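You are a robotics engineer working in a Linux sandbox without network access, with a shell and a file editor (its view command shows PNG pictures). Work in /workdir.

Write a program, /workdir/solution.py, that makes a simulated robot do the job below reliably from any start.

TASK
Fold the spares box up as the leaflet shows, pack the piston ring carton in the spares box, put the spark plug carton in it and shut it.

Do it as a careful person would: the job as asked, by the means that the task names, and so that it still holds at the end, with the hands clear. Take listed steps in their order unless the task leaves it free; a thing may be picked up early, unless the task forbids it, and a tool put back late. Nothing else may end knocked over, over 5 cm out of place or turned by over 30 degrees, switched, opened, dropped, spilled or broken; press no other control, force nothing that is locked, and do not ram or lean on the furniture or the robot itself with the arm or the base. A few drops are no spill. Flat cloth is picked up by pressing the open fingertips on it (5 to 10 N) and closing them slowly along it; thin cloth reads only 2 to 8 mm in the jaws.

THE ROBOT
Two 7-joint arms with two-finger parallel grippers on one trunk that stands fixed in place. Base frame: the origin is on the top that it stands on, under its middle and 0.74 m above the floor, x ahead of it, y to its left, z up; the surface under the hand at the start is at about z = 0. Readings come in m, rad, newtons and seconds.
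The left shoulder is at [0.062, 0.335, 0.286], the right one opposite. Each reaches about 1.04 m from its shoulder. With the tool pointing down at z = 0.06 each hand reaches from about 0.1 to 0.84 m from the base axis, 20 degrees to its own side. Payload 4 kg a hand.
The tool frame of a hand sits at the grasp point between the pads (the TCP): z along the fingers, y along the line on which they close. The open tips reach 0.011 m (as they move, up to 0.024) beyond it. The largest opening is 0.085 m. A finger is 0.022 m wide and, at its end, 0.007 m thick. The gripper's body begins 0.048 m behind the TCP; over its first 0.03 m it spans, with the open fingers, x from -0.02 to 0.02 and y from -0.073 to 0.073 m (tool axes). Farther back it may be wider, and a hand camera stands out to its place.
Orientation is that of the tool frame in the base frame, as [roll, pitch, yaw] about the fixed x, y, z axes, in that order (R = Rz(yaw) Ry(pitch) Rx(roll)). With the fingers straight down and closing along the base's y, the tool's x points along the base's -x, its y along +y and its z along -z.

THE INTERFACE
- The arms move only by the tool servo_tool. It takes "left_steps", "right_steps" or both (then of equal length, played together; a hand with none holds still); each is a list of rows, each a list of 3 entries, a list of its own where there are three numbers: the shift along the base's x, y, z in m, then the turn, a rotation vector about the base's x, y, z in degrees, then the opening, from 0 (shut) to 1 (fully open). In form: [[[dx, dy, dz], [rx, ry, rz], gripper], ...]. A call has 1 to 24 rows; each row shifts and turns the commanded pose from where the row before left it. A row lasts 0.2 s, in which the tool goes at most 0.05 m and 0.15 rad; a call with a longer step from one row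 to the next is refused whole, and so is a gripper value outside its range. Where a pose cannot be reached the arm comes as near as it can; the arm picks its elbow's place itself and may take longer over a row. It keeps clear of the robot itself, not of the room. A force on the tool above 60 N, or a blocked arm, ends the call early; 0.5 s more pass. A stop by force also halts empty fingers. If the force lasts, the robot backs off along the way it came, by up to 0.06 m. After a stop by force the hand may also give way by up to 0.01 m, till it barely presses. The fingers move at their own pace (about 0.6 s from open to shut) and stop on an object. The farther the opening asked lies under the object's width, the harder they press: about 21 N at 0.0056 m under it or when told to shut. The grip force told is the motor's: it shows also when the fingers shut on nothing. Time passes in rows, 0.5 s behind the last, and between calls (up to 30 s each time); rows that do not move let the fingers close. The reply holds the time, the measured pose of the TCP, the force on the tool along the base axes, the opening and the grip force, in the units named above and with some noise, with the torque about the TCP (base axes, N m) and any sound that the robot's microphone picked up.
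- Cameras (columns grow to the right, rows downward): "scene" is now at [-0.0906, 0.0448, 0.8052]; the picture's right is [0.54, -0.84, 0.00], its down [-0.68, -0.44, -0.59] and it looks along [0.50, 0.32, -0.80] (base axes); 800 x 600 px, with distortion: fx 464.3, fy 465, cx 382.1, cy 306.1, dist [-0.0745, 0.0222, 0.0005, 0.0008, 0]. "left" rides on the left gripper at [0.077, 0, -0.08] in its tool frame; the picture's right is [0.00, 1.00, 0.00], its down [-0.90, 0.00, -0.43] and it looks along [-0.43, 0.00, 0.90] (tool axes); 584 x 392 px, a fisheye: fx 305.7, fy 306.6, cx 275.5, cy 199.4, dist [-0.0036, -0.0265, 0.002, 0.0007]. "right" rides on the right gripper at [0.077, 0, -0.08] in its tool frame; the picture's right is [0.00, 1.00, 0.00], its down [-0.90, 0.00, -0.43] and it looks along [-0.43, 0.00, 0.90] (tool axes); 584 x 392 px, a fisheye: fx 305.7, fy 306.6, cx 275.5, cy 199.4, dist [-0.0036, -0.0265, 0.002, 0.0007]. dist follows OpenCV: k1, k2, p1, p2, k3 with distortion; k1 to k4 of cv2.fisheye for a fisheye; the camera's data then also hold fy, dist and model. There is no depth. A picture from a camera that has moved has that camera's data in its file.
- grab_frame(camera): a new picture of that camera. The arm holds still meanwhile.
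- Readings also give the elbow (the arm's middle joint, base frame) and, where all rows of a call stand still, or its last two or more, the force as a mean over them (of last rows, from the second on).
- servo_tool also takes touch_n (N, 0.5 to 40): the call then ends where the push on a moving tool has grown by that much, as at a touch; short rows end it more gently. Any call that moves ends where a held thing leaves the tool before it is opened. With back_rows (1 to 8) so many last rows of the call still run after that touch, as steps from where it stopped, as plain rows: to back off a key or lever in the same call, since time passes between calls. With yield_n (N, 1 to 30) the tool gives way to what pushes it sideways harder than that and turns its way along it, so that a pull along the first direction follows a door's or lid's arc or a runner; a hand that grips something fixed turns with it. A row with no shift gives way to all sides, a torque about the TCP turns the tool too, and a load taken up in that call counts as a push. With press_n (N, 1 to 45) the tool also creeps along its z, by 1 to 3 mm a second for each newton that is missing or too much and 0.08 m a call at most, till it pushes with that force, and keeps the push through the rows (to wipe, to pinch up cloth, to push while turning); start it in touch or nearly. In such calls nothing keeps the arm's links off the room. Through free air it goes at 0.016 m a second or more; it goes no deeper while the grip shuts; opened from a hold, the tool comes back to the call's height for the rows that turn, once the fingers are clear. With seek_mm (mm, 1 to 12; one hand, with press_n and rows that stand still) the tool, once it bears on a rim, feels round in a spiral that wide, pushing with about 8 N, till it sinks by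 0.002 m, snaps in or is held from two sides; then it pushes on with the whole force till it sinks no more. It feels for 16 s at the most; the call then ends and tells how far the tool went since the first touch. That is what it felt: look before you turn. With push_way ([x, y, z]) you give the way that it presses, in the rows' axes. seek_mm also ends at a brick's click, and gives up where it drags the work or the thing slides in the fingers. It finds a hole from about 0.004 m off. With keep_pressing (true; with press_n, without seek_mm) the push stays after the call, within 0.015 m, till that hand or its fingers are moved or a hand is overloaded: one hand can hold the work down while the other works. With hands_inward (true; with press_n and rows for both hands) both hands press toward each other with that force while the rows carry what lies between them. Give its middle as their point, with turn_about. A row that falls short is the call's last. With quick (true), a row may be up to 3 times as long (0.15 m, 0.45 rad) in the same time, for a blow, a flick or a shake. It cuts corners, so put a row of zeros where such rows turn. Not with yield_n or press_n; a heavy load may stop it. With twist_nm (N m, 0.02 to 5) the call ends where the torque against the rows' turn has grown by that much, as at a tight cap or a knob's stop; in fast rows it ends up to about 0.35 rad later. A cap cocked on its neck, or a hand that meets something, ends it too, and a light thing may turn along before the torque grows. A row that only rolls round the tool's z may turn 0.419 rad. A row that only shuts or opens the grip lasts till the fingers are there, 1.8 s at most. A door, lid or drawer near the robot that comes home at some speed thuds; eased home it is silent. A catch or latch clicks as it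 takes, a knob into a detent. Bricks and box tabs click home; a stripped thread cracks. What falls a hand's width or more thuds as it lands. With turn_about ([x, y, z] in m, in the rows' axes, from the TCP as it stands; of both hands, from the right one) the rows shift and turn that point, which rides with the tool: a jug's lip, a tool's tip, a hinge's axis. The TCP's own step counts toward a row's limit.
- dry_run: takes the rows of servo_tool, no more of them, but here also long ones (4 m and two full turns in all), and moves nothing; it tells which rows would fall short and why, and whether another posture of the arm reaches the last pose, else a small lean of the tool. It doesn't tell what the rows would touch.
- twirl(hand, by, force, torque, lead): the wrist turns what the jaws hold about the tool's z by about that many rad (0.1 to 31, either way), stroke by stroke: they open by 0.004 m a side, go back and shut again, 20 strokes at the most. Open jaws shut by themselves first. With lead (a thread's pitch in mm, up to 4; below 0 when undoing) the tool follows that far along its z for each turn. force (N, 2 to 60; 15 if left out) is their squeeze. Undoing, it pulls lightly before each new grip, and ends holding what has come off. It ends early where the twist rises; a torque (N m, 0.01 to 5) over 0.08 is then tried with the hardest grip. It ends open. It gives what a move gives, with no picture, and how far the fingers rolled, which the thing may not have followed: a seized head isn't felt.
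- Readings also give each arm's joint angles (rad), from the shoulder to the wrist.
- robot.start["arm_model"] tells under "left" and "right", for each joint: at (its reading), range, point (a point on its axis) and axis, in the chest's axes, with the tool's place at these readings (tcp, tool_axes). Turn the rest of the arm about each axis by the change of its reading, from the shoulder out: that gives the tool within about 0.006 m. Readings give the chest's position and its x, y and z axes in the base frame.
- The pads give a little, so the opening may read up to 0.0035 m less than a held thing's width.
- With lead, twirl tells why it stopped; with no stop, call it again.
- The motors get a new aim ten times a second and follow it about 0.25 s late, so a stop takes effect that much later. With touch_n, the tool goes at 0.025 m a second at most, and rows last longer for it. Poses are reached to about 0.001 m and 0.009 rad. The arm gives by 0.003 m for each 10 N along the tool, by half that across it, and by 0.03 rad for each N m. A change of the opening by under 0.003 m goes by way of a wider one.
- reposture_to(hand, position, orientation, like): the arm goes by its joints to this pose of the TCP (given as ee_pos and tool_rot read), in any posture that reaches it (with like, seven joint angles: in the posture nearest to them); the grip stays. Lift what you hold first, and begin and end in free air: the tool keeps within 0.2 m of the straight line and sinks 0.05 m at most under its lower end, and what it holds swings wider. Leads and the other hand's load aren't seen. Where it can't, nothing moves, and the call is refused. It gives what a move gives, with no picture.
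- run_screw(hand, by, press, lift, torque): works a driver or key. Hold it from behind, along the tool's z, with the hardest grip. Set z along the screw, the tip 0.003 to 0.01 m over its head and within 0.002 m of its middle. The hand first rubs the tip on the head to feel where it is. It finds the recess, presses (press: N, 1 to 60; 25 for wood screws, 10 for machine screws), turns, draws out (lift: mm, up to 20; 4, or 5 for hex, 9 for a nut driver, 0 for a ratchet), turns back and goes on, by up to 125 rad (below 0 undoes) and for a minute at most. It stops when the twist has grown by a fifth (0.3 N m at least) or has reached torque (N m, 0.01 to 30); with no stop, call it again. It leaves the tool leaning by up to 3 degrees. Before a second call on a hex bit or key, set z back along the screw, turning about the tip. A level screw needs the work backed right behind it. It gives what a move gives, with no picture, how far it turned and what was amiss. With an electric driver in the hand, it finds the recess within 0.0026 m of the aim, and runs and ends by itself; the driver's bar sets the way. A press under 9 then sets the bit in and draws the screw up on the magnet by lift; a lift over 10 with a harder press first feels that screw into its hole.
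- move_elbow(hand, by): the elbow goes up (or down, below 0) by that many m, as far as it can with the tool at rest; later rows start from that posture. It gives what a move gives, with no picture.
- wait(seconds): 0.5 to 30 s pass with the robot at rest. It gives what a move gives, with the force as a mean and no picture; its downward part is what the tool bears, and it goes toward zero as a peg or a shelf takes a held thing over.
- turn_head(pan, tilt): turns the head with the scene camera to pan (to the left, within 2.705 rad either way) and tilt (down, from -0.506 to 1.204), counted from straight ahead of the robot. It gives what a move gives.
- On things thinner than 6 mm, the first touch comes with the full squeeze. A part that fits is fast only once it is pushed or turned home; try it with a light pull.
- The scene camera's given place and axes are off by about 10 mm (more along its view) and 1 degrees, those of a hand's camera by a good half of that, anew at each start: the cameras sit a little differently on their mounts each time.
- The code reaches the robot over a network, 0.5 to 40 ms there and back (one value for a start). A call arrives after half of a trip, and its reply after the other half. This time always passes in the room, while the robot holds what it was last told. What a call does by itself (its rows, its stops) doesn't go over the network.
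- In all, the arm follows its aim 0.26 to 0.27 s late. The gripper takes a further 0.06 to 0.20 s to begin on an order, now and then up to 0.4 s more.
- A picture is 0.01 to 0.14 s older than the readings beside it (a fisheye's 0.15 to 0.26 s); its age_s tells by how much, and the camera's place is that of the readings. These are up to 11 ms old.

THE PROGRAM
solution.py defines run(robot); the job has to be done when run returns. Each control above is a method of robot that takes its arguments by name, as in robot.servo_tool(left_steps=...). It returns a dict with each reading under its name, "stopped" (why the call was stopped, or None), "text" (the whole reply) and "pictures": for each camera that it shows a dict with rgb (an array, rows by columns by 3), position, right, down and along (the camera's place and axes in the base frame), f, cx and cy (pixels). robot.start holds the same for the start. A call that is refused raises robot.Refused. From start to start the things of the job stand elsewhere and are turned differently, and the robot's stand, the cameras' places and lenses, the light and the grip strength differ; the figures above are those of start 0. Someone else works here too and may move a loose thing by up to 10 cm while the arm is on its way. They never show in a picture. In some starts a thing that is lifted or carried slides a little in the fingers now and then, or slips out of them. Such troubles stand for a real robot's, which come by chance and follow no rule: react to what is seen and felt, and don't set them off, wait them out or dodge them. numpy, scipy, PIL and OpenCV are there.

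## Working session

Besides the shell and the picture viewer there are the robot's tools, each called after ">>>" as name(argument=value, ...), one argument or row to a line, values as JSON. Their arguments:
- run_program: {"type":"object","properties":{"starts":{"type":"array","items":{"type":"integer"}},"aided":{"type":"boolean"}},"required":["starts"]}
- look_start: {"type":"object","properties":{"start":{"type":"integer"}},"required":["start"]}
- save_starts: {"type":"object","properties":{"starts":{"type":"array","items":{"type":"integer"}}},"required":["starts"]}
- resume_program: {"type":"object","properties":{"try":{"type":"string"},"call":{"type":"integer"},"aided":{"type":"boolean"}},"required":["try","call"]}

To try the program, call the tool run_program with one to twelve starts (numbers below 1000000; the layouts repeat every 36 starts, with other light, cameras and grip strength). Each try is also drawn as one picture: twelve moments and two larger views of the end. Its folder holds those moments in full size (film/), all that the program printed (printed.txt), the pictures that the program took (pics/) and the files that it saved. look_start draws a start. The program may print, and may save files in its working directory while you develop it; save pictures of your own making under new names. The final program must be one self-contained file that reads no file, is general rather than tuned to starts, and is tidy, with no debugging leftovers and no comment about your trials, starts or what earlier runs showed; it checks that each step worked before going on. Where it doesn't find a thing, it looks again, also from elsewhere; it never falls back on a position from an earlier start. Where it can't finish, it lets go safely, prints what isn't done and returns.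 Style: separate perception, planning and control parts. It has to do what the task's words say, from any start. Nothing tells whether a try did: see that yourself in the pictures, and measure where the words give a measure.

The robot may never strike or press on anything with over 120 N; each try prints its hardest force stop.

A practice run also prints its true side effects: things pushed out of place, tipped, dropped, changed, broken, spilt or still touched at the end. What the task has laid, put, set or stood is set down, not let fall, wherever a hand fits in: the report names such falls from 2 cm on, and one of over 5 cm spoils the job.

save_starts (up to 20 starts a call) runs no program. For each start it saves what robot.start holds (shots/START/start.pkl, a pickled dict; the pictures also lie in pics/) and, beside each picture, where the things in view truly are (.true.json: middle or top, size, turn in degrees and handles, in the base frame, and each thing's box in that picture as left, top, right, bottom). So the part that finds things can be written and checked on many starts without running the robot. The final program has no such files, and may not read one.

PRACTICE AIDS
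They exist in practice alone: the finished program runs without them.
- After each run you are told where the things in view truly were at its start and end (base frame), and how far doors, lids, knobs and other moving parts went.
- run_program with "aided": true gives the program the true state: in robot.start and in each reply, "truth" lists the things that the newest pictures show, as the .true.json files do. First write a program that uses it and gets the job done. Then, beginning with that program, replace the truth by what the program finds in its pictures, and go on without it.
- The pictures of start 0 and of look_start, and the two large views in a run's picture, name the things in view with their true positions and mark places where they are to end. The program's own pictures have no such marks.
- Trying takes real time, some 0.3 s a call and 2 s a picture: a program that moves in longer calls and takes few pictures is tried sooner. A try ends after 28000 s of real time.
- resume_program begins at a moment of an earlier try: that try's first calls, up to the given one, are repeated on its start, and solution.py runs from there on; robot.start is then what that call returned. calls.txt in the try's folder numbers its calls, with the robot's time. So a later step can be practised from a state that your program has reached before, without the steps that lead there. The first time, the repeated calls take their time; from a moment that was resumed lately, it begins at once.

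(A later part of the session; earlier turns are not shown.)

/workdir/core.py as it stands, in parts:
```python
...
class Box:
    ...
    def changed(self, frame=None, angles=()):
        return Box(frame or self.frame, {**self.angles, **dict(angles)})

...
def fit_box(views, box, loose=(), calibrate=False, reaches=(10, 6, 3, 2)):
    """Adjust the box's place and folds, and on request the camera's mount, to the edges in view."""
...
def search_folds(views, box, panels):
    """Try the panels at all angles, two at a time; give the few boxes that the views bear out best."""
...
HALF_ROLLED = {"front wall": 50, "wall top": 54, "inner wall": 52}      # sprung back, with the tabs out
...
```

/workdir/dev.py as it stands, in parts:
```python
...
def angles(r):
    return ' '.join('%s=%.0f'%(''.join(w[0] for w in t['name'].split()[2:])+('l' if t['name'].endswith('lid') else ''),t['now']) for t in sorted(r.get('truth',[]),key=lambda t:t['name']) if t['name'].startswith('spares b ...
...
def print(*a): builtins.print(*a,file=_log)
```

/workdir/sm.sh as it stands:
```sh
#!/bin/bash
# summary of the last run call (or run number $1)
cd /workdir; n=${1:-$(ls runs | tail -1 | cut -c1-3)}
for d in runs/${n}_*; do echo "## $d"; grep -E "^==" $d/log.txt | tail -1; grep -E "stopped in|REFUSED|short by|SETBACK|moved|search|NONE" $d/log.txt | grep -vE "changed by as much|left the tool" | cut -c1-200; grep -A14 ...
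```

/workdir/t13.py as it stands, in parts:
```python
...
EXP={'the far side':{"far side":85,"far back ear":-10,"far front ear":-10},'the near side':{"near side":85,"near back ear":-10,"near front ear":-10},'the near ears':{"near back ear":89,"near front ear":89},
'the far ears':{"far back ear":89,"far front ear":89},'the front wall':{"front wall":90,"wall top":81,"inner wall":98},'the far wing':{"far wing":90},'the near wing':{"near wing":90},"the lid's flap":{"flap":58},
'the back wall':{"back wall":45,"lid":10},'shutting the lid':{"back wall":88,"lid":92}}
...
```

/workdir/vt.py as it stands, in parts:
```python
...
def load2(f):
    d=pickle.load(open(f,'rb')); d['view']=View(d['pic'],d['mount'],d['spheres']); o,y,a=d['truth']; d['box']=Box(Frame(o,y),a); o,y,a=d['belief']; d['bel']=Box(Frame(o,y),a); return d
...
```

>>> run_program(
  starts=[1,2,3,5,6,7],
  aided=true,
)

```text
start 1: the program ran to its end; ended at 738 s after 324 calls; force stops 0; side effects: none; picture: runs/063_start1/film.png
truly, at the start (base frame, m): spares box middle [0.357, 0.349, 0.002], turned 25.0 degrees; piston ring carton middle [0.646, 0.186, 0.009], turned -125.0 degrees; spares box inside top [0.356, 0.35, 0.003], turned 25.0 degrees; spark plug carton middle [0.504, 0.167, 0.011], turned -115.0 degrees; box leaflet middle [0.219, 0.036, 0.133], turned 139.0 degrees; spares box inner wall middle [0.421, 0.208, 0.002], turned to -0.0 degrees (shut 90.0, open 0.0); pebble middle [0.52, -0.042, 0.002], turned -175.0 degrees; spares box wall top middle [0.409, 0.234, 0.002], turned to -0.0 degrees (shut 90.0, open 0.0); spares box right lid wing middle [0.369, 0.566, 0.002], turned to 0.0 degrees (shut 90.0, open 0.0); sweet wrapper middle [0.514, -0.065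, 0.0], its own corners [[0.527, -0.048, 0.0], [0.492, -0.067, 0.0], [0.5, -0.082, 0.0], [0.535, -0.064, 0.0]], 100% lying open; spares box front wall middle [0.397, 0.26, 0.002], turned to -0.0 degrees (shut 90.0, open 0.0); spares box left front ear middle [0.296, 0.214, 0.002], turned to -0.0 degrees (shut 90.0, open 0.0); spares box right back ear middle [0.419, 0.483, 0.002], turned to 0.0 degrees (shut 90.0, open 0.0); spares box lid middle [0.278, 0.521, 0.002], turned to -0.0 degrees (shut 90.0, open 0.0); spares box right front ear middle [0.499, 0.307, 0.002], turned to -0.0 degrees (shut 90.0, open 0.0); spares box lid flap middle [0.242, 0.601, 0.002], turned to 0.0 degrees (shut 90.0, open 0.0)
truly, at the end (base frame, m): spares box inside top [0.513, 0.225, 0.003], turned 45.0 degrees; pebble middle [0.52, -0.042, 0.002], turned -175.0 degrees; sweet wrapper middle [0.514, -0.065, 0.0], its own corners [[0.527, -0.048, 0.0], [0.492, -0.067, 0.0], [0.5, -0.082, 0.0], [0.535, -0.064, 0.0]], 100% lying open; spares box back wall middle [0.463, 0.276, 0.027], turned to 87.5 degrees (shut 90.0, open 0.0); spares box lid middle [0.51, 0.229, 0.052], turned to 92.9 degrees (shut 90.0, open 0.0); spares box wall top middle [0.563, 0.176, 0.053], turned to 80.9 degrees (shut 90.0, open 0.0); fallen leaf middle [0.785, -0.036, 0.002], turned 18.0 degrees; spares box left lid wing middle [0.454, 0.169, 0.033], turned to 90.8 degrees (shut 90.0, open 0.0); spares box front wall middle [0.565, 0.173, 0.027], turned to 89.5 degrees (shut 90.0, open 0.0); spares box left side middle [0.453, 0.163, 0.027], turned to 89.3 degrees (shut 90.0, open 0.0); spares box right lid wing middle [0.57, 0.285, 0.033], turned to 89.1 degrees (shut 90.0, open 0.0); spares box inner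 wall middle [0.56, 0.178, 0.028], turned to 98.2 degrees (shut 90.0, open 0.0); spares box lid flap middle [0.557, 0.181, 0.03], turned to 86.8 degrees (shut 90.0, open 0.0); fallen leaf middle [0.768, 0.073, 0.002], turned 100.0 degrees; spares box right side middle [0.576, 0.285, 0.027], turned to 89.4 degrees (shut 90.0, open 0.0); spares box right front ear middle [0.604, 0.216, 0.027], turned to 89.6 degrees (shut 90.0, open 0.0)
truly, parts that move: spares box inner wall turns from 90 (shut) to 0 (open) degrees: -0 at the start, -0.3 to 108.9 on the way, 98.2 at the end; spares box wall top turns from 90 (shut) to 0 (open) degrees: -0 at the start, -0 to 98.1 on the way, 80.9 at the end; spares box right lid wing turns from 90 (shut) to 0 (open) degrees: 0 at the start, 0 to 151.5 on the way, 89.1 at the end; spares box front wall turns from 90 (shut) to 0 (open) degrees: -0 at the start, -0 to 90.8 on the way, 89.5 at the end; spares box left front ear turns from 90 (shut) to 0 (open) degrees: -0 at the start, -23.1 to 167.4 on the way, 89.6 at the end; spares box right back ear turns from 90 (shut) to 0 (open) degrees: 0 at the start, -27.6 to 170.1 on the way, 89.4 at the end; spares box lid turns from 90 (shut) to 0 (open) degrees: -0 at the start, -0.4 to 92.9 on the way, 92.9 at the end; spares box right front ear turns from 90 (shut) to 0 (open) degrees: -0 at the start, -27.7 to 168.9 on the way, 89.6 at the end

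start 2: the program ran to its end; ended at 695 s after 304 calls; force stops 0; side effects: none; picture: runs/063_start2/film.png
truly, at the start (base frame, m): spares box middle [0.365, 0.336, 0.002], turned 46.0 degrees; piston ring carton middle [0.573, 0.041, 0.009], turned -67.0 degrees; spares box inside top [0.364, 0.337, 0.003], turned 46.0 degrees; spark plug carton middle [0.635, 0.2, 0.011], turned -106.0 degrees; bottle cap middle [0.587, -0.615, 0.194], turned 135.0 degrees; solvent bottle middle [0.587, -0.615, 0.099], turned 135.0 degrees; wash pan middle [0.75, -0.453, 0.051], turned 135.0 degrees; spares box right lid wing middle [0.298, 0.543, 0.002], turned to 0.0 degrees (shut 90.0, open 0.0); spares box right back ear middle [0.374, 0.484, 0.002], turned to 0.0 degrees (shut 90.0, open 0.0); spares box right side middle [0.444, 0.416, 0.002], turned to -0.0 degrees (shut 90.0, open 0.0); spares box lid middle [0.23, 0.468, 0.002], turned to 0.0 degrees (shut 90.0, open 0.0); spares box back wall middle [0.296, 0.404, 0.002], turned to -0.0 degrees (shut 90.0, open 0.0); spares box lid flap middle [0.167, 0.529, 0.002], turned to 0.0 degrees (shut 90.0, open 0.0); clean cotton waste middle [0.846, -0.296, 0.016]; spares box right front ear middle [0.513, 0.348, 0.002], turned to -0.0 degrees (shut 90.0, open 0.0)
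truly, at the end (base frame, m): spares box middle [0.519, 0.225, 0.002], turned 44.0 degrees; pebble middle [0.52, -0.042, 0.002], turned -175.0 degrees; sweet wrapper middle [0.514, -0.065, 0.0], its own corners [[0.527, -0.048, 0.0], [0.492, -0.067, 0.0], [0.5, -0.082, 0.0], [0.535, -0.064, 0.0]], 100% lying open; spares box back wall middle [0.468, 0.277, 0.027], turned to 87.5 degrees (shut 90.0, open 0.0); spares box lid middle [0.514, 0.23, 0.053], turned to 91.9 degrees (shut 90.0, open 0.0); spares box wall top middle [0.567, 0.176, 0.053], turned to 80.9 degrees (shut 90.0, open 0.0); spares box left lid wing middle [0.457, 0.17, 0.034], turned to 89.9 degrees (shut 90.0, open 0.0); fallen leaf middle [0.785, -0.036, 0.002], turned 18.0 degrees; spares box front wall middle [0.569, 0.173, 0.027], turned to 89.5 degrees (shut 90.0, open 0.0); spares box left side middle [0.457, 0.164, 0.027], turned to 89.2 degrees (shut 90.0, open 0.0); spares box inner wall middle [0.564, 0.178, 0.028], turned to 98.2 degrees (shut 90.0, open 0.0); spares box right lid wing middle [0.575, 0.285, 0.034], turned to 89.8 degrees (shut 90.0, open 0.0); spares box lid flap middle [0.561, 0.181, 0.033], turned to 87.7 degrees (shut 90.0, open 0.0); fallen leaf middle [0.768, 0.073, 0.002], turned 100.0 degrees; spares box right side middle [0.581, 0.285, 0.027], turned to 89.6 degrees (shut 90.0, open 0.0); box leaflet middle [0.219, 0.056, 0.133], turned 142.0 degrees
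truly, parts that move: spares box right lid wing turns from 90 (shut) to 0 (open) degrees: 0 at the start, 0 to 153.1 on the way, 89.8 at the end; spares box right back ear turns from 90 (shut) to 0 (open) degrees: 0 at the start, -24.9 to 166.1 on the way, 89.4 at the end; spares box right side turns from 90 (shut) to 0 (open) degrees: -0 at the start, -0 to 145.2 on the way, 89.6 at the end; spares box lid turns from 90 (shut) to 0 (open) degrees: 0 at the start, -0.5 to 91.9 on the way, 91.9 at the end; spares box back wall turns from 90 (shut) to 0 (open) degrees: -0 at the start, -0.1 to 90.5 on the way, 87.5 at the end; spares box lid flap turns from 90 (shut) to 0 (open) degrees: 0 at the start, 0 to 107.3 on the way, 87.7 at the end; spares box right front ear turns from 90 (shut) to 0 (open) degrees: -0 at the start, -24.9 to 166 on the way, 89.6 at the end; spares box front wall turns from 90 (shut) to 0 (open) degrees: -0 at the start, -0.1 to 90.6 on the way, 89.5 at the end

start 3: the program ran to its end; ended at 788 s after 337 calls; force stops 0; side effects: none; picture: runs/063_start3/film.png
truly, at the start (base frame, m): spares box middle [0.261, 0.509, 0.002], turned 44.0 degrees; piston ring carton middle [0.518, 0.384, 0.009], turned 108.0 degrees; spares box inside top [0.26, 0.511, 0.003], turned 44.0 degrees; spark plug carton middle [0.619, 0.249, 0.011], turned -9.0 degrees; box leaflet middle [0.232, 0.059, 0.133], turned 137.0 degrees; sweet wrapper middle [0.514, 0.076, 0.0], its own corners [[0.527, 0.094, 0.0], [0.492, 0.075, 0.0], [0.5, 0.059, 0.0], [0.535, 0.078, 0.0]], 100% lying open; pebble middle [0.52, 0.099, 0.002], turned -175.0 degrees; spares box right front ear middle [0.41, 0.516, 0.002], turned to -0.0 degrees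 (shut 90.0, open 0.0); spares box right side middle [0.343, 0.587, 0.002], turned to -0.0 degrees (shut 90.0, open 0.0); spares box right back ear middle [0.276, 0.657, 0.002], turned to 0.0 degrees (shut 90.0, open 0.0); spares box front wall middle [0.328, 0.439, 0.002], turned to -0.0 degrees (shut 90.0, open 0.0); spares box wall top middle [0.348, 0.418, 0.002], turned to -0.0 degrees (shut 90.0, open 0.0); spares box inner wall middle [0.368, 0.397, 0.002], turned to -0.0 degrees (shut 90.0, open 0.0); spares box back wall middle [0.194, 0.58, 0.002], turned to -0.0 degrees (shut 90.0, open 0.0); spares box right lid wing middle [0.202, 0.719, 0.002], turned to 0.0 degrees (shut 90.0, open 0.0); spares box left front ear middle [0.247, 0.362, 0.002], turned to -0.0 degrees (shut 90.0, open 0.0)
truly, at the end (base frame, m): spares box inside top [0.515, 0.225, 0.003], turned 44.0 degrees; sweet wrapper middle [0.514, 0.076, 0.0], its own corners [[0.527, 0.094, 0.0], [0.492, 0.075, 0.0], [0.5, 0.059, 0.0], [0.535, 0.078, 0.0]], 100% lying open; pebble middle [0.52, 0.099, 0.002], turned -175.0 degrees; spares box back wall middle [0.465, 0.276, 0.027], turned to 87.5 degrees (shut 90.0, open 0.0); spares box lid middle [0.511, 0.229, 0.053], turned to 91.9 degrees (shut 90.0, open 0.0); spares box left back ear middle [0.427, 0.232, 0.027], turned to 89.6 degrees (shut 90.0, open 0.0); spares box wall top middle [0.564, 0.175, 0.053], turned to 81.2 degrees (shut 90.0, open 0.0); spares box front wall middle [0.566, 0.172, 0.027], turned to 89.5 degrees (shut 90.0, open 0.0); spares box left lid wing middle [0.455, 0.169, 0.034], turned to 90.7 degrees (shut 90.0, open 0.0); spares box inner wall middle [0.561, 0.177, 0.028], turned to 97.9 degrees (shut 90.0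, open 0.0); spares box lid flap middle [0.558, 0.181, 0.033], turned to 87.7 degrees (shut 90.0, open 0.0); spares box left side middle [0.454, 0.163, 0.027], turned to 89.2 degrees (shut 90.0, open 0.0); spares box right lid wing middle [0.572, 0.284, 0.034], turned to 89.5 degrees (shut 90.0, open 0.0); spares box right side middle [0.578, 0.284, 0.027], turned to 89.7 degrees (shut 90.0, open 0.0); fallen leaf middle [0.785, 0.106, 0.002], turned 18.0 degrees; clean cotton waste middle [0.846, -0.155, 0.016]
truly, parts that move: spares box right front ear turns from 90 (shut) to 0 (open) degrees: -0 at the start, -26.4 to 167.8 on the way, 89.6 at the end; spares box right side turns from 90 (shut) to 0 (open) degrees: -0 at the start, -0 to 145.7 on the way, 89.7 at the end; spares box right back ear turns from 90 (shut) to 0 (open) degrees: 0 at the start, -26.4 to 170.1 on the way, 89.4 at the end; spares box front wall turns from 90 (shut) to 0 (open) degrees: -0 at the start, -0 to 90.6 on the way, 89.5 at the end; spares box wall top turns from 90 (shut) to 0 (open) degrees: -0 at the start, -0 to 97.9 on the way, 81.2 at the end; spares box inner wall turns from 90 (shut) to 0 (open) degrees: -0 at the start, -1.2 to 108.4 on the way, 97.9 at the end; spares box back wall turns from 90 (shut) to 0 (open) degrees: -0 at the start, -0.3 to 90.5 on the way, 87.5 at the end; spares box right lid wing turns from 90 (shut) to 0 (open) degrees: 0 at the start, 0 to 151.9 on the way, 89.5 at the end

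start 5: the program ran to its end; ended at 744 s after 322 calls; force stops 0; side effects: none; picture: runs/063_start5/film.png
truly, at the start (base frame, m): spares box middle [0.356, 0.316, 0.002], turned 39.0 degrees; piston ring carton middle [0.62, 0.001, 0.009], turned 28.0 degrees; spares box inside top [0.355, 0.318, 0.003], turned 39.0 degrees; spark plug carton middle [0.623, 0.193, 0.011], turned -118.0 degrees; box leaflet middle [0.223, 0.061, 0.133], turned 143.0 degrees; spares box right back ear middle [0.383, 0.462, 0.002], turned to 0.0 degrees (shut 90.0, open 0.0); spares box right lid wing middle [0.315, 0.53, 0.002], turned to 0.0 degrees (shut 90.0, open 0.0); spares box right side middle [0.443, 0.386, 0.002], turned to -0.0 degrees (shut 90.0, open 0.0); spares box left front ear middle [0.329, 0.17, 0.002], turned to -0.0 degrees (shut 90.0, open 0.0); pebble middle [0.52, -0.042, 0.002], turned -175.0 degrees; sweet wrapper middle [0.514, -0.065, 0.0], its own corners [[0.527, -0.048, 0.0], [0.492, -0.067, 0.0], [0.5, -0.082, 0.0], [0.535, -0.064, 0.0]], 100% lying open; spares box inner wall middle [0.452, 0.196, 0.002], turned to -0.0 degrees (shut 90.0, open 0.0); spares box back wall middle [0.295, 0.392, 0.002], turned to -0.0 degrees (shut 90.0, open 0.0); spares box lid middle [0.238, 0.464, 0.002], turned to 0.0 degrees (shut 90.0, open 0.0); spares box wall top middle [0.434, 0.218, 0.002], turned to -0.0 degrees (shut 90.0, open 0.0); spares box front wall middle [0.416, 0.24, 0.002], turned to -0.0 degrees (shut 90.0, open 0.0)
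truly, at the end (base frame, m): spares box middle [0.514, 0.222, 0.002], turned 45.0 degrees; spares box inside top [0.513, 0.224, 0.003], turned 45.0 degrees; pebble middle [0.52, -0.042, 0.002], turned -175.0 degrees; sweet wrapper middle [0.514, -0.065, 0.0], its own corners [[0.527, -0.048, 0.0], [0.492, -0.067, 0.0], [0.5, -0.082, 0.0], [0.535, -0.064, 0.0]], 100% lying open; spares box back wall middle [0.463, 0.274, 0.027], turned to 87.5 degrees (shut 90.0, open 0.0); spares box lid middle [0.509, 0.228, 0.053], turned to 92.3 degrees (shut 90.0, open 0.0); spares box left back ear middle [0.425, 0.229, 0.027], turned to 89.5 degrees (shut 90.0, open 0.0); spares box wall top middle [0.563, 0.174, 0.053], turned to 81.3 degrees (shut 90.0, open 0.0); fallen leaf middle [0.785, -0.036, 0.002], turned 18.0 degrees; spares box left lid wing middle [0.454, 0.167, 0.033], turned to 90.1 degrees (shut 90.0, open 0.0); spares box front wall middle [0.565, 0.172, 0.027], turned to 89.5 degrees (shut 90.0, open 0.0); spares box inner wall middle [0.56, 0.177, 0.028], turned to 97.8 degrees (shut 90.0, open 0.0); spares box lid flap middle [0.557, 0.18, 0.032], turned to 87.3 degrees (shut 90.0, open 0.0); spares box left side middle [0.453, 0.161, 0.027], turned to 89.3 degrees (shut 90.0, open 0.0); spares box right lid wing middle [0.569, 0.284, 0.033], turned to 89.1 degrees (shut 90.0, open 0.0); fallen leaf middle [0.768, 0.073, 0.002], turned 100.0 degrees
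truly, parts that move: spares box right back ear turns from 90 (shut) to 0 (open) degrees: 0 at the start, -22.4 to 166 on the way, 89.4 at the end; spares box right lid wing turns from 90 (shut) to 0 (open) degrees: 0 at the start, 0 to 151.4 on the way, 89.1 at the end; spares box right side turns from 90 (shut) to 0 (open) degrees: -0 at the start, -0 to 144.2 on the way, 89.4 at the end; spares box left front ear turns from 90 (shut) to 0 (open) degrees: -0 at the start, -21.4 to 168.7 on the way, 89.6 at the end; spares box inner wall turns from 90 (shut) to 0 (open) degrees: -0 at the start, -1.4 to 108.9 on the way, 97.8 at the end; spares box back wall turns from 90 (shut) to 0 (open) degrees: -0 at the start, -0.1 to 90.5 on the way, 87.5 at the end; spares box lid turns from 90 (shut) to 0 (open) degrees: 0 at the start, -0.5 to 92.3 on the way, 92.3 at the end; spares box wall top turns from 90 (shut) to 0 (open) degrees: -0 at the start, -0 to 97.2 on the way, 81.3 at the end

start 6: the program ran to its end; ended at 781 s after 329 calls; force stops 0; side effects: none; picture: runs/063_start6/film.png
truly, at the start (base frame, m): spares box middle [0.374, 0.335, 0.002], turned 32.0 degrees; piston ring carton middle [0.608, 0.21, 0.009], turned -104.0 degrees; spares box inside top [0.373, 0.337, 0.003], turned 32.0 degrees; spark plug carton middle [0.576, 0.074, 0.011], turned -136.0 degrees; bottle cap middle [0.587, -0.615, 0.194], turned 135.0 degrees; solvent bottle middle [0.587, -0.615, 0.099], turned 135.0 degrees; spares box right back ear middle [0.418, 0.477, 0.002], turned to 0.0 degrees (shut 90.0, open 0.0); spares box right lid wing middle [0.358, 0.552, 0.002], turned to 0.0 degrees (shut 90.0, open 0.0); spares box right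 side middle [0.469, 0.395, 0.002], turned to -0.0 degrees (shut 90.0, open 0.0); wash pan middle [0.75, -0.453, 0.051], turned 135.0 degrees; spares box lid middle [0.274, 0.496, 0.002], turned to -0.0 degrees (shut 90.0, open 0.0); spares box back wall middle [0.322, 0.418, 0.002], turned to -0.0 degrees (shut 90.0, open 0.0); spares box lid flap middle [0.227, 0.57, 0.002], turned to 0.0 degrees (shut 90.0, open 0.0); spares box right front ear middle [0.521, 0.312, 0.002], turned to -0.0 degrees (shut 90.0, open 0.0); spares box left lid wing middle [0.186, 0.445, 0.002], turned to 0.0 degrees (shut 90.0, open 0.0); spares box front wall middle [0.426, 0.253, 0.002], turned to -0.0 degrees (shut 90.0, open 0.0)
truly, at the end (base frame, m): spares box middle [0.514, 0.229, 0.002], turned 45.0 degrees; spares box inside top [0.512, 0.23, 0.003], turned 45.0 degrees; pebble middle [0.52, -0.042, 0.002], turned -175.0 degrees; sweet wrapper middle [0.514, -0.065, 0.0], its own corners [[0.527, -0.048, 0.0], [0.492, -0.067, 0.0], [0.5, -0.082, 0.0], [0.535, -0.064, 0.0]], 100% lying open; spares box back wall middle [0.462, 0.28, 0.027], turned to 87.5 degrees (shut 90.0, open 0.0); spares box lid middle [0.509, 0.234, 0.052], turned to 92.8 degrees (shut 90.0, open 0.0); spares box left back ear middle [0.424, 0.236, 0.027], turned to 89.6 degrees (shut 90.0, open 0.0); spares box wall top middle [0.562, 0.18, 0.053], turned to 81.6 degrees (shut 90.0, open 0.0); fallen leaf middle [0.785, -0.036, 0.002], turned 18.0 degrees; spares box left lid wing middle [0.453, 0.174, 0.033], turned to 90.4 degrees (shut 90.0, open 0.0); spares box front wall middle [0.564, 0.178, 0.027], turned to 89.5 degrees (shut 90.0, open 0.0); spares box left side middle [0.452, 0.167, 0.027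], turned to 89.3 degrees (shut 90.0, open 0.0); spares box right lid wing middle [0.569, 0.29, 0.033], turned to 88.9 degrees (shut 90.0, open 0.0); spares box inner wall middle [0.559, 0.183, 0.028], turned to 97.5 degrees (shut 90.0, open 0.0); fallen leaf middle [0.768, 0.073, 0.002], turned 100.0 degrees; spares box lid flap middle [0.556, 0.186, 0.031], turned to 86.9 degrees (shut 90.0, open 0.0)
truly, parts that move: spares box right back ear turns from 90 (shut) to 0 (open) degrees: 0 at the start, -25.8 to 170.5 on the way, 89.5 at the end; spares box right lid wing turns from 90 (shut) to 0 (open) degrees: 0 at the start, 0 to 151.3 on the way, 88.9 at the end; spares box right side turns from 90 (shut) to 0 (open) degrees: -0 at the start, -0 to 145.5 on the way, 89.8 at the end; spares box lid turns from 90 (shut) to 0 (open) degrees: -0 at the start, -0.5 to 92.8 on the way, 92.8 at the end; spares box back wall turns from 90 (shut) to 0 (open) degrees: -0 at the start, -0.3 to 90.5 on the way, 87.5 at the end; spares box lid flap turns from 90 (shut) to 0 (open) degrees: 0 at the start, 0 to 106.1 on the way, 86.9 at the end; spares box right front ear turns from 90 (shut) to 0 (open) degrees: -0 at the start, -25.8 to 167.9 on the way, 89.6 at the end; spares box left lid wing turns from 90 (shut) to 0 (open) degrees: 0 at the start, 0 to 154.4 on the way, 90.4 at the end

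start 7: the program ran to its end; ended at 783 s after 336 calls; force stops 0; side effects: none; picture: runs/063_start7/film.png
truly, at the start (base frame, m): spares box middle [0.32, 0.411, 0.002], turned 19.0 degrees; piston ring carton middle [0.583, 0.316, 0.009], turned 39.0 degrees; spares box inside top [0.32, 0.413, 0.003], turned 19.0 degrees; spark plug carton middle [0.537, 0.208, 0.011], turned -105.0 degrees; box leaflet middle [0.203, 0.075, 0.133], turned 125.0 degrees; spares box right side middle [0.427, 0.447, 0.002], turned to -0.0 degrees (shut 90.0, open 0.0); spares box right back ear middle [0.396, 0.539, 0.002], turned to 0.0 degrees (shut 90.0, open 0.0); spares box back wall middle [0.289, 0.504, 0.002], turned to -0.0 degrees (shut 90.0, open 0.0); spares box right front ear middle [0.458, 0.355, 0.002], turned to -0.0 degrees (shut 90.0, open 0.0); spares box right lid wing middle [0.355, 0.626, 0.002], turned to 0.0 degrees (shut 90.0, open 0.0); pebble middle [0.52, 0.029, 0.002], turned -175.0 degrees; sweet wrapper middle [0.514, 0.006, 0.0], its own corners [[0.527, 0.023, 0.0], [0.492, 0.004, 0.0], [0.5, -0.012, 0.0], [0.535, 0.007, 0.0]], 100% lying open; spares box front wall middle [0.351, 0.319, 0.002], turned to -0.0 degrees (shut 90.0, open 0.0); spares box lid middle [0.26, 0.591, 0.002], turned to 0.0 degrees (shut 90.0, open 0.0); spares box wall top middle [0.36, 0.292, 0.002], turned to -0.0 degrees (shut 90.0, open 0.0); spares box left side middle [0.214, 0.376, 0.002], turned to -0.0 degrees (shut 90.0, open 0.0)
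truly, at the end (base frame, m): spares box middle [0.514, 0.222, 0.002], turned 44.0 degrees; sweet wrapper middle [0.514, 0.006, 0.0], its own corners [[0.527, 0.023, 0.0], [0.492, 0.004, 0.0], [0.5, -0.012, 0.0], [0.535, 0.007, 0.0]], 100% lying open; pebble middle [0.52, 0.029, 0.002], turned -175.0 degrees; spares box back wall middle [0.463, 0.274, 0.027], turned to 87.4 degrees (shut 90.0, open 0.0); spares box lid middle [0.509, 0.227, 0.054], turned to 91.6 degrees (shut 90.0, open 0.0); spares box left back ear middle [0.424, 0.23, 0.027], turned to 89.4 degrees (shut 90.0, open 0.0); spares box wall top middle [0.562, 0.173, 0.053], turned to 81.1 degrees (shut 90.0, open 0.0); spares box front wall middle [0.564, 0.171, 0.027], turned to 89.5 degrees (shut 90.0, open 0.0); spares box inner wall middle [0.559, 0.176, 0.028], turned to 98.0 degrees (shut 90.0, open 0.0); fallen leaf middle [0.785, 0.035, 0.002], turned 18.0 degrees; spares box lid flap middle [0.556, 0.179, 0.034], turned to 88.0 degrees (shut 90.0, open 0.0); spares box left lid wing middle [0.452, 0.167, 0.034], turned to 89.0 degrees (shut 90.0, open 0.0); spares box left side middle [0.452, 0.161, 0.027], turned to 89.3 degrees (shut 90.0, open 0.0); spares box right lid wing middle [0.57, 0.283, 0.034], turned to 89.3 degrees (shut 90.0, open 0.0); spares box right side middle [0.575, 0.283, 0.027], turned to 89.6 degrees (shut 90.0, open 0.0); fallen leaf middle [0.768, 0.144, 0.002], turned 100.0 degrees
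truly, parts that move: spares box right side turns from 90 (shut) to 0 (open) degrees: -0 at the start, -0 to 143.7 on the way, 89.6 at the end; spares box right back ear turns from 90 (shut) to 0 (open) degrees: 0 at the start, -20.8 to 168.7 on the way, 89.4 at the end; spares box back wall turns from 90 (shut) to 0 (open) degrees: -0 at the start, -0.1 to 90.5 on the way, 87.4 at the end; spares box right front ear turns from 90 (shut) to 0 (open) degrees: -0 at the start, -20.9 to 167.7 on the way, 89.6 at the end; spares box right lid wing turns from 90 (shut) to 0 (open) degrees: 0 at the start, 0 to 152.1 on the way, 89.3 at the end; spares box front wall turns from 90 (shut) to 0 (open) degrees: -0 at the start, -0 to 90.6 on the way, 89.5 at the end; spares box lid turns from 90 (shut) to 0 (open) degrees: 0 at the start, -0.5 to 91.6 on the way, 91.6 at the end; spares box wall top turns from 90 (shut) to 0 (open) degrees: -0 at the start, -0 to 97.8 on the way, 81.1 at the end
```

```bash
cd /workdir && ./sm.sh && for d in runs/063_*; do head -1 $d/log.txt; grep -c FAILED $d/log.txt; done
```

```text
## runs/063_start1
== shutting the lid 949s fw=90 wt=81 iw=98 bw=88 lid=93 fl=87 fs=89 ffe=90 fbe=89 fwi=89 ns=89 nfe=90 nbe=90 nwi=91
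  SEE 1 search err(-0.8,-0.9,-0.5d) ag0.97
  SEE 1 search err(-0.5,-0.5,-0.5d) ag0.97
  SEE 1 search err(-0.8,-1.1,-0.5d) ag0.95 fs=85/86(0.88) fbe=-13/-12(0.75) ffe=-12/-12(0.73)
  SEE 1 search err(-1.1,-1.0,-0.2d) ag0.98
  SEE 1 search err(-1.2,-0.6,-0.1d) ag0.92 ns=85/85(0.71) nbe=-10/-9(0.64) nfe=-10/-10(0.53)
  SEE 1 search err(-0.9,-0.7,-0.1d) ag0.94 nbe=88/88(0.75) nfe=87/89(0.82)
  SEE 1 search err(-1.0,-1.0,-0.3d) ag0.95 fbe=90/90(0.84) ffe=88/89(0.75)
  SEE 1 search err(-1.1,-1.0,0.4d) ag0.91 fw=88/90(0.92) wt=16/80(0.97) iw=4/98(0.94)
  SEE 1 search err(-1.4,-1.1,-0.0d) ag0.90
  SEE 1 search err(-0.2,-0.1,0.2d) ag0.77 fwi=89/90(0.85)
  SEE 1 search err(-0.5,-0.0,0.1d) ag0.73 nwi=91/92(0.68)
  SEE 1 search err(-0.6,-0.4,0.4d) ag0.71 fl=54/56(0.82)
  SEE 1 search err(-0.9,0.3,0.3d) ag0.68 bw=46/44(0.79) lid=7/9(0.82)
  SEE 1 search err(-1.8,-0.2,0.2d) ag0.80
  SEE 1 search err(-1.4,-0.1,0.3d) ag0.81
   moved piston ring carton [0.528 0.246 0.012] [0.531 0.243 0.012] 135.0 tilt 0
  SEE 1 searchsearchsearchsearch err(-1.2,0.0,-0.1d) ag0.63 bw=90/88(0.95) lid=91/93(0.86)
## runs/063_start2
== shutting the lid 889s fw=90 wt=81 iw=98 bw=88 lid=92 fl=88 fs=90 ffe=90 fbe=89 fwi=90 ns=89 nfe=90 nbe=90 nwi=90
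  SEE 1 search err(-1.5,0.6,0.1d) ag0.98
  SEE 1 search err(-1.7,0.5,0.0d) ag0.98 fs=85/86(0.92) fbe=-11/-10(0.85) ffe=-11/-10(0.86)
  SEE 1 search err(-1.3,0.6,0.4d) ag0.98
  SEE 1 search err(-1.4,0.6,0.4d) ag0.95 ns=85/85(0.82) nbe=-10/-9(0.83) nfe=-9/-9(0.60)
  SEE 1 search err(-1.2,0.6,0.3d) ag0.97 nbe=88/88(0.86) nfe=87/88(0.86)
  SEE 1 search err(-1.6,0.3,0.3d) ag0.93 fbe=88/88(0.75) ffe=86/88(0.62)
  SEE 1 search err(-1.4,-0.1,0.0d) ag0.94 fw=88/90(0.90) wt=73/81(0.94) iw=98/98(0.00)
  SEE 1 search err(-1.7,1.1,0.4d) ag0.93
  SEE 1 search err(-0.8,1.9,0.4d) ag0.91 fwi=90/91(0.75)
  SEE 1 search err(-0.8,1.4,0.4d) ag0.89 nwi=90/91(0.67)
  SEE 1 search err(-1.0,1.4,0.7d) ag0.87 fl=54/57(0.74)
  SEE 1 search err(-1.3,2.8,0.5d) ag0.79 bw=47/44(0.81) lid=5/8(0.86)
  SEE 1 search err(-1.2,1.8,0.6d) ag0.83
  SEE 1 search err(-1.9,0.9,0.5d) ag0.81
  SEE 1 search err(-2.3,1.8,0.6d) ag0.90 bw=90/88(0.98) lid=90/92(0.95)
## runs/063_start3
== shutting the lid 972s fw=90 wt=81 iw=98 bw=88 lid=92 fl=88 fs=90 ffe=90 fbe=89 fwi=90 ns=89 nfe=90 nbe=90 nwi=91
  SEE 1 search err(-0.4,-1.4,-0.5d) ag0.97
  SEE 1 search err(0.0,-1.6,-0.5d) ag0.97
  SEE 1 search err(-0.1,-1.3,0.4d) ag0.96 fs=85/86(0.93) fbe=-12/-12(0.83) ffe=-12/-12(0.82)
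  SEE 1 search err(-0.3,-1.3,-0.4d) ag0.96
  SEE 1 search err(-0.0,-1.2,-0.4d) ag0.95 ns=84/85(0.92) nbe=-9/-8(0.92) nfe=-9/-8(0.78)
  SEE 1 search err(-0.5,-1.4,-0.5d) ag0.95 nbe=89/89(0.86) nfe=88/89(0.86)
  SEE 1 search err(-0.6,-0.9,0.4d) ag0.95 fbe=91/91(0.86) ffe=88/90(0.82)
  SEE 1 search err(-0.4,-1.4,-0.5d) ag0.91 fw=88/90(0.93) wt=15/80(0.96) iw=2/99(0.93)
  SEE 1 search err(-0.3,-1.2,-0.0d) ag0.90
  SEE 1 search err(0.0,-1.5,0.1d) ag0.79 fwi=89/90(0.88)
  SEE 1 search err(0.3,-1.3,0.1d) ag0.77 nwi=91/92(0.79)
  SEE 1 search err(0.2,-1.2,0.3d) ag0.74 fl=54/57(0.87)
  SEE 1 search err(0.2,-0.9,0.3d) ag0.67 bw=45/45(0.84) lid=8/9(0.85)
  SEE 1 searchsearchsearch err(-0.7,-0.9,0.5d) ag0.65
  SEE 1 searchsearchsearch err(-0.6,-0.8,0.4d) ag0.65
  SETBACK SABOTAGE tuck_lid_in 7
  SEE 1 search err(-0.2,-0.8,-0.3d) ag0.66 bw=44/44(0.85) lid=31/30(0.86)
  SEE 1 search err(-0.9,-1.0,0.2d) ag0.69 bw=90/88(0.98) lid=92/92(0.93)
## runs/063_start5
== shutting the lid 948s fw=90 wt=81 iw=98 bw=88 lid=92 fl=87 fs=89 ffe=90 fbe=89 fwi=89 ns=89 nfe=90 nbe=90 nwi=90
  SEE 1 search err(0.3,-0.5,-0.3d) ag0.97
  SEE 1 search err(0.6,-0.4,0.7d) ag0.97 fs=84/85(0.92) fbe=-10/-9(0.83) ffe=-9/-9(0.87)
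  SEE 1 search err(0.4,-1.0,-0.3d) ag0.97
  SEE 1 search err(0.5,-0.8,-0.3d) ag0.94 ns=84/85(0.89) nbe=-9/-8(0.92) nfe=-9/-8(0.67)
  SETBACK SABOTAGE fold_ear 4
  SEE 1 search err(0.2,-0.5,-0.3d) ag0.95 nbe=28/27(0.76) nfe=-9/-8(0.65)
  SEE 1 search err(0.5,-0.5,-0.3d) ag0.93 nbe=89/89(0.79) nfe=88/90(0.80)
  SEE 1 search err(0.3,-0.2,-0.2d) ag0.95 fbe=88/87(0.80) ffe=90/92(0.81)
  SEE 1 search err(0.5,-0.8,0.6d) ag0.89 fw=88/90(0.93) wt=17/81(0.97) iw=1/98(0.93)
  SEE 1 search err(0.3,-1.0,-0.1d) ag0.89
  SEE 1 search err(0.7,-0.2,0.3d) ag0.74 fwi=89/90(0.71)
  SEE 1 search err(1.0,-0.4,0.2d) ag0.73 nwi=90/91(0.73)
  SEE 1 search err(0.8,-0.1,0.5d) ag0.70 fl=56/58(0.90)
  SEE 1 search err(0.4,0.9,0.7d) ag0.68 bw=45/44(0.83) lid=8/8(0.86)
  SEE 1 search err(0.2,-1.2,0.5d) ag0.83
  SEE 1 search err(0.0,-1.0,0.5d) ag0.81
  SEE 1 search err(0.1,0.1,0.2d) ag0.86 bw=90/88(0.97) lid=90/92(0.96)
## runs/063_start6
== shutting the lid 1025s fw=90 wt=82 iw=98 bw=88 lid=93 fl=87 fs=90 ffe=90 fbe=90 fwi=89 ns=89 nfe=90 nbe=90 nwi=90
  SEE 1 search err(0.3,-0.5,0.2d) ag0.97
  SEE 1 search err(-0.3,0.3,0.1d) ag0.97 fs=85/86(0.93) fbe=-11/-11(0.86) ffe=-11/-11(0.87)
  SEE 1 search err(0.2,-0.1,-0.2d) ag0.97
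  SEE 1 search err(-0.2,0.1,-0.3d) ag0.93 ns=85/86(0.83) nbe=-11/-10(0.89) nfe=-11/-11(0.56)
  SEE 1 search err(-0.0,-0.1,-0.2d) ag0.94 nbe=88/88(0.79) nfe=89/90(0.81)
  SEE 1 search err(0.1,0.4,-0.3d) ag0.93 fbe=90/90(0.85) ffe=88/89(0.73)
  SEE 1 search err(-0.3,-0.3,0.6d) ag0.91 fw=88/90(0.93) wt=14/81(0.97) iw=2/98(0.93)
  SEE 1 search err(-0.2,-0.0,0.0d) ag0.88
  SEE 1 search err(0.2,0.3,0.2d) ag0.74 fwi=89/90(0.90)
  SEE 1 search err(0.3,0.3,0.2d) ag0.72 nwi=91/92(0.65)
  SEE 1 search err(0.2,0.6,0.3d) ag0.72 fl=55/57(0.88)
  SETBACK SABOTAGE raise_lid 12
  SEE 1 search err(0.1,1.3,0.3d) ag0.70 bw=54/55(0.83) lid=11/10(0.84)
  SEE 1 searchsearchsearchsearch err(0.1,0.4,0.1d) ag0.61 bw=47/45(0.83) lid=6/10(0.84)
  SEE 1 search err(-0.4,-0.0,0.1d) ag0.79
  SEE 1 search err(-0.3,-0.3,0.0d) ag0.78
   moved piston ring carton [0.53  0.237 0.012] [0.527 0.25  0.012] -45.0 tilt 0
   moved spark plug carton [0.485 0.193 0.014] [0.482 0.205 0.014] 135.0 tilt 0
  SEE 1 search err(-0.5,-0.3,0.3d) ag0.81
  SEE 1 search err(-0.5,0.8,0.0d) ag0.66 bw=90/88(0.95) lid=91/93(0.94)
## runs/063_start7
== shutting the lid 1043s fw=90 wt=81 iw=98 bw=87 lid=92 fl=88 fs=90 ffe=90 fbe=89 fwi=89 ns=89 nfe=90 nbe=89 nwi=89
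  SEE 1 search err(-0.9,1.5,-0.3d) ag0.97
  SEE 1 search err(-1.0,1.5,-0.2d) ag0.98
  SEE 1 search err(-0.8,1.1,-0.3d) ag0.95 fs=84/85(0.97) fbe=-8/-8(0.90) ffe=-8/-8(0.91)
  SEE 1 search err(-0.1,0.5,0.3d) ag0.95
  SEE 1 search err(0.1,1.5,-0.1d) ag0.91 ns=86/87(0.80) nbe=-13/-13(0.86) nfe=-13/-13(0.48)
  SEE 1 search err(-0.4,0.5,-0.1d) ag0.93 nbe=92/92(0.86) nfe=88/90(0.80)
  SEE 1 search err(-0.1,1.3,-0.2d) ag0.93 fbe=91/91(0.80) ffe=88/89(0.85)
  SEE 1 search err(-0.4,0.8,-0.3d) ag0.92 fw=88/90(0.93) wt=14/81(0.97) iw=2/98(0.93)
  SEE 1 search err(-0.4,0.9,0.1d) ag0.90
  SEE 1 search err(0.3,1.6,0.5d) ag0.76 fwi=90/90(0.87)
  SEE 1 search err(0.0,1.3,0.4d) ag0.75 nwi=89/90(0.79)
  SEE 1 search err(0.7,1.2,-0.3d) ag0.72 fl=55/57(0.85)
  SEE 1 searchsearchsearchsearch err(-0.2,1.2,0.3d) ag0.64 bw=45/45(0.77) lid=9/9(0.76)
  SEE 1 search err(-0.7,0.7,0.2d) ag0.82
  SEE 1 search err(-0.8,0.9,0.2d) ag0.82
  SETBACK SABOTAGE tuck_lid_in 4
  SEE 1 searchsearchsearch err(-0.5,2.0,0.3d) ag0.59 bw=48/47(0.80) lid=18/19(0.79)
  SEE 1 search err(-1.2,2.1,0.6d) ag0.78 bw=90/87(0.98) lid=89/92(0.97)
layout 1 {'shutting the lid': ('tuck_lid_in', 10)}
0
layout 2 {'shutting the lid': ('shut_lid', 13)}
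0
layout 3 {'shutting the lid': ('tuck_lid_in', 7)}
0
layout 5 {'the near ears': ('fold_ear', 4)}
0
layout 6 {'the back wall': ('raise_lid', 12)}
0
layout 7 {'shutting the lid': ('tuck_lid_in', 4)}
0
```

```bash
cd /workdir && sed -i 's/moved|search|NONE/moved|searchsearch|NONE/' sm.sh && cat t13.py vt.py ed.py t18.py; ls runs | cut -c1-3 | uniq | tr '\n' ' '
```

```text
"recognise with right and wrong expectations"
from vt import *
import core
from multiprocessing import Pool
from t12 import ST
EXP={'the far side':{"far side":85,"far back ear":-10,"far front ear":-10},'the near side':{"near side":85,"near back ear":-10,"near front ear":-10},'the near ears':{"near back ear":89,"near front ear":89},
'the far ears':{"far back ear":89,"far front ear":89},'the front wall':{"front wall":90,"wall top":81,"inner wall":98},'the far wing':{"far wing":90},'the near wing':{"near wing":90},"the lid's flap":{"flap":58},
'the back wall':{"back wall":45,"lid":10},'shutting the lid':{"back wall":88,"lid":92}}
order=list(EXP)
def one(f):
    d=load2(f)
    if d['stack'][-1:]!=['inspect'] or d['stage'] not in EXP and 'packing' not in d['stage']: return []
    V=[d['view']]; out=[]; tb=d['box']; s=d['stage']
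    def test(tag,guesses,P):
        t=time.time(); b=recognise(V,guesses,P); L=P if 'lid' in P else leading_panels(P)
        out.append((tag,f,None if b is None else max(abs(b.angles[n]-tb.angles[n]) for n in L),time.time()-t))
    if s in EXP and 'make_ready' not in d['stack']:
        P=list(EXP[s]); before=d['bel'].changed(angles={n:0 for n in P} if s!='shutting the lid' else {'back wall':45,'lid':9,'flap':57})
        test(s+' ok',[d['bel'],before],P)
        i=order.index(s)
        if i<8:
            n=order[i+1]; P=list(EXP[n]); test(n+' undone',[d['bel'].changed(angles=EXP[n]),d['bel']],P)
    elif 'packing the spark' in s:
        test('shut undone',[d['bel'].changed(angles={**EXP[order[-1]],'flap':87}),d['bel']],['back wall','lid'])
        test('shut half',[d['bel'].changed(angles={**EXP[order[-1]],'flap':87}),d['bel'].changed(angles={'back wall':20,'lid':40})],['back wall','lid'])
    return out
if __name__=='__main__':
    F=sorted(glob.glob(sys.argv[1]+'/v*_left.pkl'))
    R=sum(Pool(2).map(one,F,4),[])
    for tag in dict.fromkeys(r[0] for r in R):
        A=[r for r in R if r[0]==tag]; E=np.array([r[2] for r in A if r[2] is not None])
        print(f'{tag:26s} n={len(A)} none={len(A)-len(E)} err {np.median(E):.1f}/{E.max():.1f} t={np.mean([r[3] for r in A]):.1f}',[r[1][5:-9]+(' none' if r[2] is None else ' %.0f'%r[2]) for r in A if r[2] is None or r[2]>8][:8])
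"offline vision test helpers"
import pickle,glob,time,sys,numpy as np,cv2
from PIL import Image
from core import *
from harness import SHORT
np.set_printoptions(precision=1,suppress=True,linewidth=200)
def hand_pose(pic,opening=0.0):
    A=np.array([pic[k] for k in('right','down','along')],float); B=np.array([[0,1,0],[-.902,0,-.431],[-.431,0,.902]])
    R=A.T@B; return Pose(np.array(pic['position'])-R@(0.077,0,-0.08),R,opening)
def load(f,mount=None):
    d=pickle.load(open(f,'rb')); d['f']=f
    op=0.085 if 'confirm_carton' in d['stack'] else 0.034 if 'swing_back_wall' in d['stack'] else 0.0
    sp=d['spheres'] if 'spheres' in d else hand_spheres(hand_pose(d['pic'],op),True)
    d['view']=View(d['pic'],np.zeros(6) if mount is None else mount,sp)
    o,y,a=d['truth']; T=d['T']; far='spares box lid flap' if abs(a['back wall'])<1 and abs(a['lid'])<1 else None
    if far in T:
        y2=azimuth_of(o-vec(*T[far]['pivot'][:2],0))
        if abs(wrap(y2-y))<0.8: y=y2
    d['box']=Box(Frame(o,y),a); return d
def err(b,t):
    e=t.frame.local(b.frame.origin)*1000; return np.r_[e[:2],wrap(b.frame.yaw-t.frame.yaw)]
def draw(view,box,s=2):
    im=cv2.resize(view.picture['rgb'],None,fx=s,fy=s,interpolation=cv2.INTER_CUBIC); o=Outline(view,box); b=o.backing()
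    for p,n,k in zip(o.pixels,o.normals,b):
        c=(0,255,0) if k>.6 else (255,255,0) if k>.25 else (255,0,0); q=(p+.5)*s-.5
        cv2.circle(im,tuple(np.round(q*16).astype(int)),24,c,-1,cv2.LINE_AA,4)
    return Image.fromarray(im)
def load2(f):
    d=pickle.load(open(f,'rb')); d['view']=View(d['pic'],d['mount'],d['spheres']); o,y,a=d['truth']; d['box']=Box(Frame(o,y),a); o,y,a=d['belief']; d['bel']=Box(Frame(o,y),a); return d
def pics(pat,stack,stage=None):
    for f in sorted(glob.glob(f'runs/{pat}/v*_left.pkl')):
        d=load2(f)
        if stack in d['stack'] and (stage is None or stage in d['stage']): d['f']=f; yield d
def sub(f,a,b):
    f='/workdir/'+f; s=open(f).read(); assert s.count(a)==1,(f,a,s.count(a)); open(f,'w').write(s.replace(a,b))
from vt import *
import json
def polys(f): return [f.world([(-.0965,-.21,0),(-.0965,.21,0),(.0545,.21,.265),(.0545,-.21,.265)]),footprint(f,.193,.42)]
def search_leaflet(view,middle):
    place=Frame(middle,0)
    for reach,turns in((.5,range(-180,180,6)),(.45,range(-180,180,6)),(.4,range(-10,11,2)),(.4,range(-4,5,1))):
        cell=.006; mid=place.origin
        rgb,known=view.plan(mid,reach+.2,cell,0)
        c=np.clip(stand_out(np.log(rgb.min(axis=2)+30),known,.03/cell),-.3,.3)
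        score,place=best_match(view,c,mid,cell,0,[(place.moved(turn=t),polys(place.moved(turn=t))) for t in turns],.02)
    return place,score
for n in [4,40,76,112,148,184,220,256,292,328,364,400,436,1,3,0,2]:
    s=pickle.load(open(f'shots/{n}/start.pkl','rb')); v=View(s['pictures']['scene'],np.zeros(6),np.zeros((0,4)))
    T={t['name']:t for t in json.load(open(f'shots/{n}/pics/000_scene.true.json'))['things']}
    t0=time.time(); pl,sc=search_leaflet(v,TRAY_PLACE.origin*(1,.5,0)); t=T.get('box leaflet')
    b,sb=search_box(v,Box(Frame(v.middle,0)),.3,ALL_TURNS)
    cs=[search_carton(v,c,[]) for c in CARTONS]
    print(n,np.round(pl.origin[:2],3).tolist(),round(wrap(pl.yaw)),'%.3f'%sc,t and (t['centre'][:2],t['yaw']+90),'| box',np.round(b.frame.origin[:2],3).tolist(),b.frame.yaw,'%.3f'%sb,'|',[(np.round(p.origin[:2],2).tolist(),round(float(k),2)) for p,k in cs],np.round(s['left_ee_pos'],2).tolist(),np.round(s['head pan, tilt'],2).tolist())
003 004 005 006 007 008 009 010 011 012 013 014 015 016 017 018 019 020 021 022 023 024 025 026 027 028 029 030 031 032 033 034 035 036 037 038 039 040 041 042 043 044 045 046 047 048 049 050 051 052 053 054 055 056 057 058 059 060 061 063 
```

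```bash
cd /workdir && cat > t19.py <<'E'
"support gain of search_folds over the fitted guesses"
from vt import *
from t13 import EXP
from multiprocessing import Pool
def one(f):
    d=load2(f); s=d['stage']
    if d['stack'][-1:]!=['inspect'] or s not in EXP or 'make_ready' in d['stack']: return []
    V=[d['view']]; tb=d['box']; P=list(EXP[s]); bel=d['bel']
    if s not in list(EXP)[:5]: bel=bel.changed(angles={'wall top':81,'inner wall':98})
    before=bel.changed(angles={n:0 for n in P} if s!='shutting the lid' else {'back wall':45,'lid':9,'flap':57})
    if s=='the front wall': before=bel.changed(angles=HALF_ROLLED)
    sup=partial(support,V)
    a=max((fit_box(V,g,P) for g in (bel,before)),key=sup); b=max((fit_box(V,g,P) for g in search_folds(V,a,P)),key=sup)
    e=lambda x:max(abs(x.angles[n]-tb.angles[n]) for n in P)
    return [(s,f[5:-9],e(a),e(b),sup(b)-sup(a),sup(a))]
if __name__=='__main__':
    F=sorted(sum((glob.glob('runs/%s/v*_left.pkl'%p) for p in sys.argv[1:]),[]))
    R=sum(Pool(2).map(one,F,4),[])
    for s in EXP:
        A=[r for r in R if r[0]==s]
        print(s,len(A),'\n  search worse:',[(r[1],round(r[2]),round(r[3]),round(r[4],1)) for r in A if r[3]>r[2]+6 and r[4]>0][:12],'\n  search better:',[(r[1],round(r[2]),round(r[3]),round(r[4],1)) for r in A if r[2]>r[3]+6])
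E
time python3 t19.py '056_*' '057_*' '063_*'
```

```text
the far side 25 
  search worse: [('057_start26/v063', 4, 37, np.float64(6.3))] 
  search better: []
the near side 25 
  search worse: [] 
  search better: []
the near ears 28 
  search worse: [('057_start28/v087', 28, 111, np.float64(4.3))] 
  search better: [('057_start28/v082', 24, 0, np.float64(6.1)), ('057_start28/v090', 14, 1, np.float64(2.2))]
the far ears 24 
  search worse: [] 
  search better: [('057_start29/v119', 29, 1, np.float64(6.2))]
the front wall 24 
  search worse: [('056_start23/v170', 8, 97, np.float64(5.7)), ('056_start25/v168', 7, 95, np.float64(6.2)), ('056_start26/v185', 7, 93, np.float64(5.8)), ('056_start27/v172', 8, 95, np.float64(5.8)), ('056_start28/v153', 10, 96, np.float64(6.1)), ('056_start29/v166', 8, 95, np.float64(6.8)), ('056_start31/v168', 7, 96, np.float64(6.1)), ('056_start32/v185', 8, 95, np.float64(4.0)), ('056_start33/v168', 7, 96, np.float64(5.3)), ('056_start34/v167', 7, 49, np.float64(6.2)), ('056_start35/v187', 7, 92, np.float64(15.1)), ('057_start25/v168', 6, 96, np.float64(4.6))] 
  search better: [('057_start33/v176', 50, 18, np.float64(13.1))]
the far wing 23 
  search worse: [] 
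  search better: []
the near wing 23 
  search worse: [] 
  search better: []
the lid's flap 24 
  search worse: [] 
  search better: []
the back wall 29 
  search worse: [('057_start33/v306', 27, 69, np.float64(38.9))] 
  search better: [('057_start33/v304', 44, 12, np.float64(36.0)), ('057_start33/v308', 48, 34, np.float64(41.7)), ('063_start6/v261', 31, 1, np.float64(44.0))]
shutting the lid 31 
  search worse: [('057_start25/v306', 2, 12, np.float64(8.1)), ('057_start26/v330', 20, 57, np.float64(36.5)), ('057_start26/v349', 2, 13, np.float64(13.0)), ('063_start3/v337', 3, 10, np.float64(6.1))] 
  search better: [('056_start25/v308', 34, 1, np.float64(21.6)), ('056_start33/v306', 9, 1, np.float64(9.2)), ('057_start27/v316', 38, 4, np.float64(46.4)), ('057_start29/v337', 73, 14, np.float64(53.7)), ('063_start3/v318', 28, 1, np.float64(35.1)), ('063_start7/v318', 11, 0, np.float64(33.6))]
real	6m30.311s
user	12m44.944s
sys	0m2.029s
```

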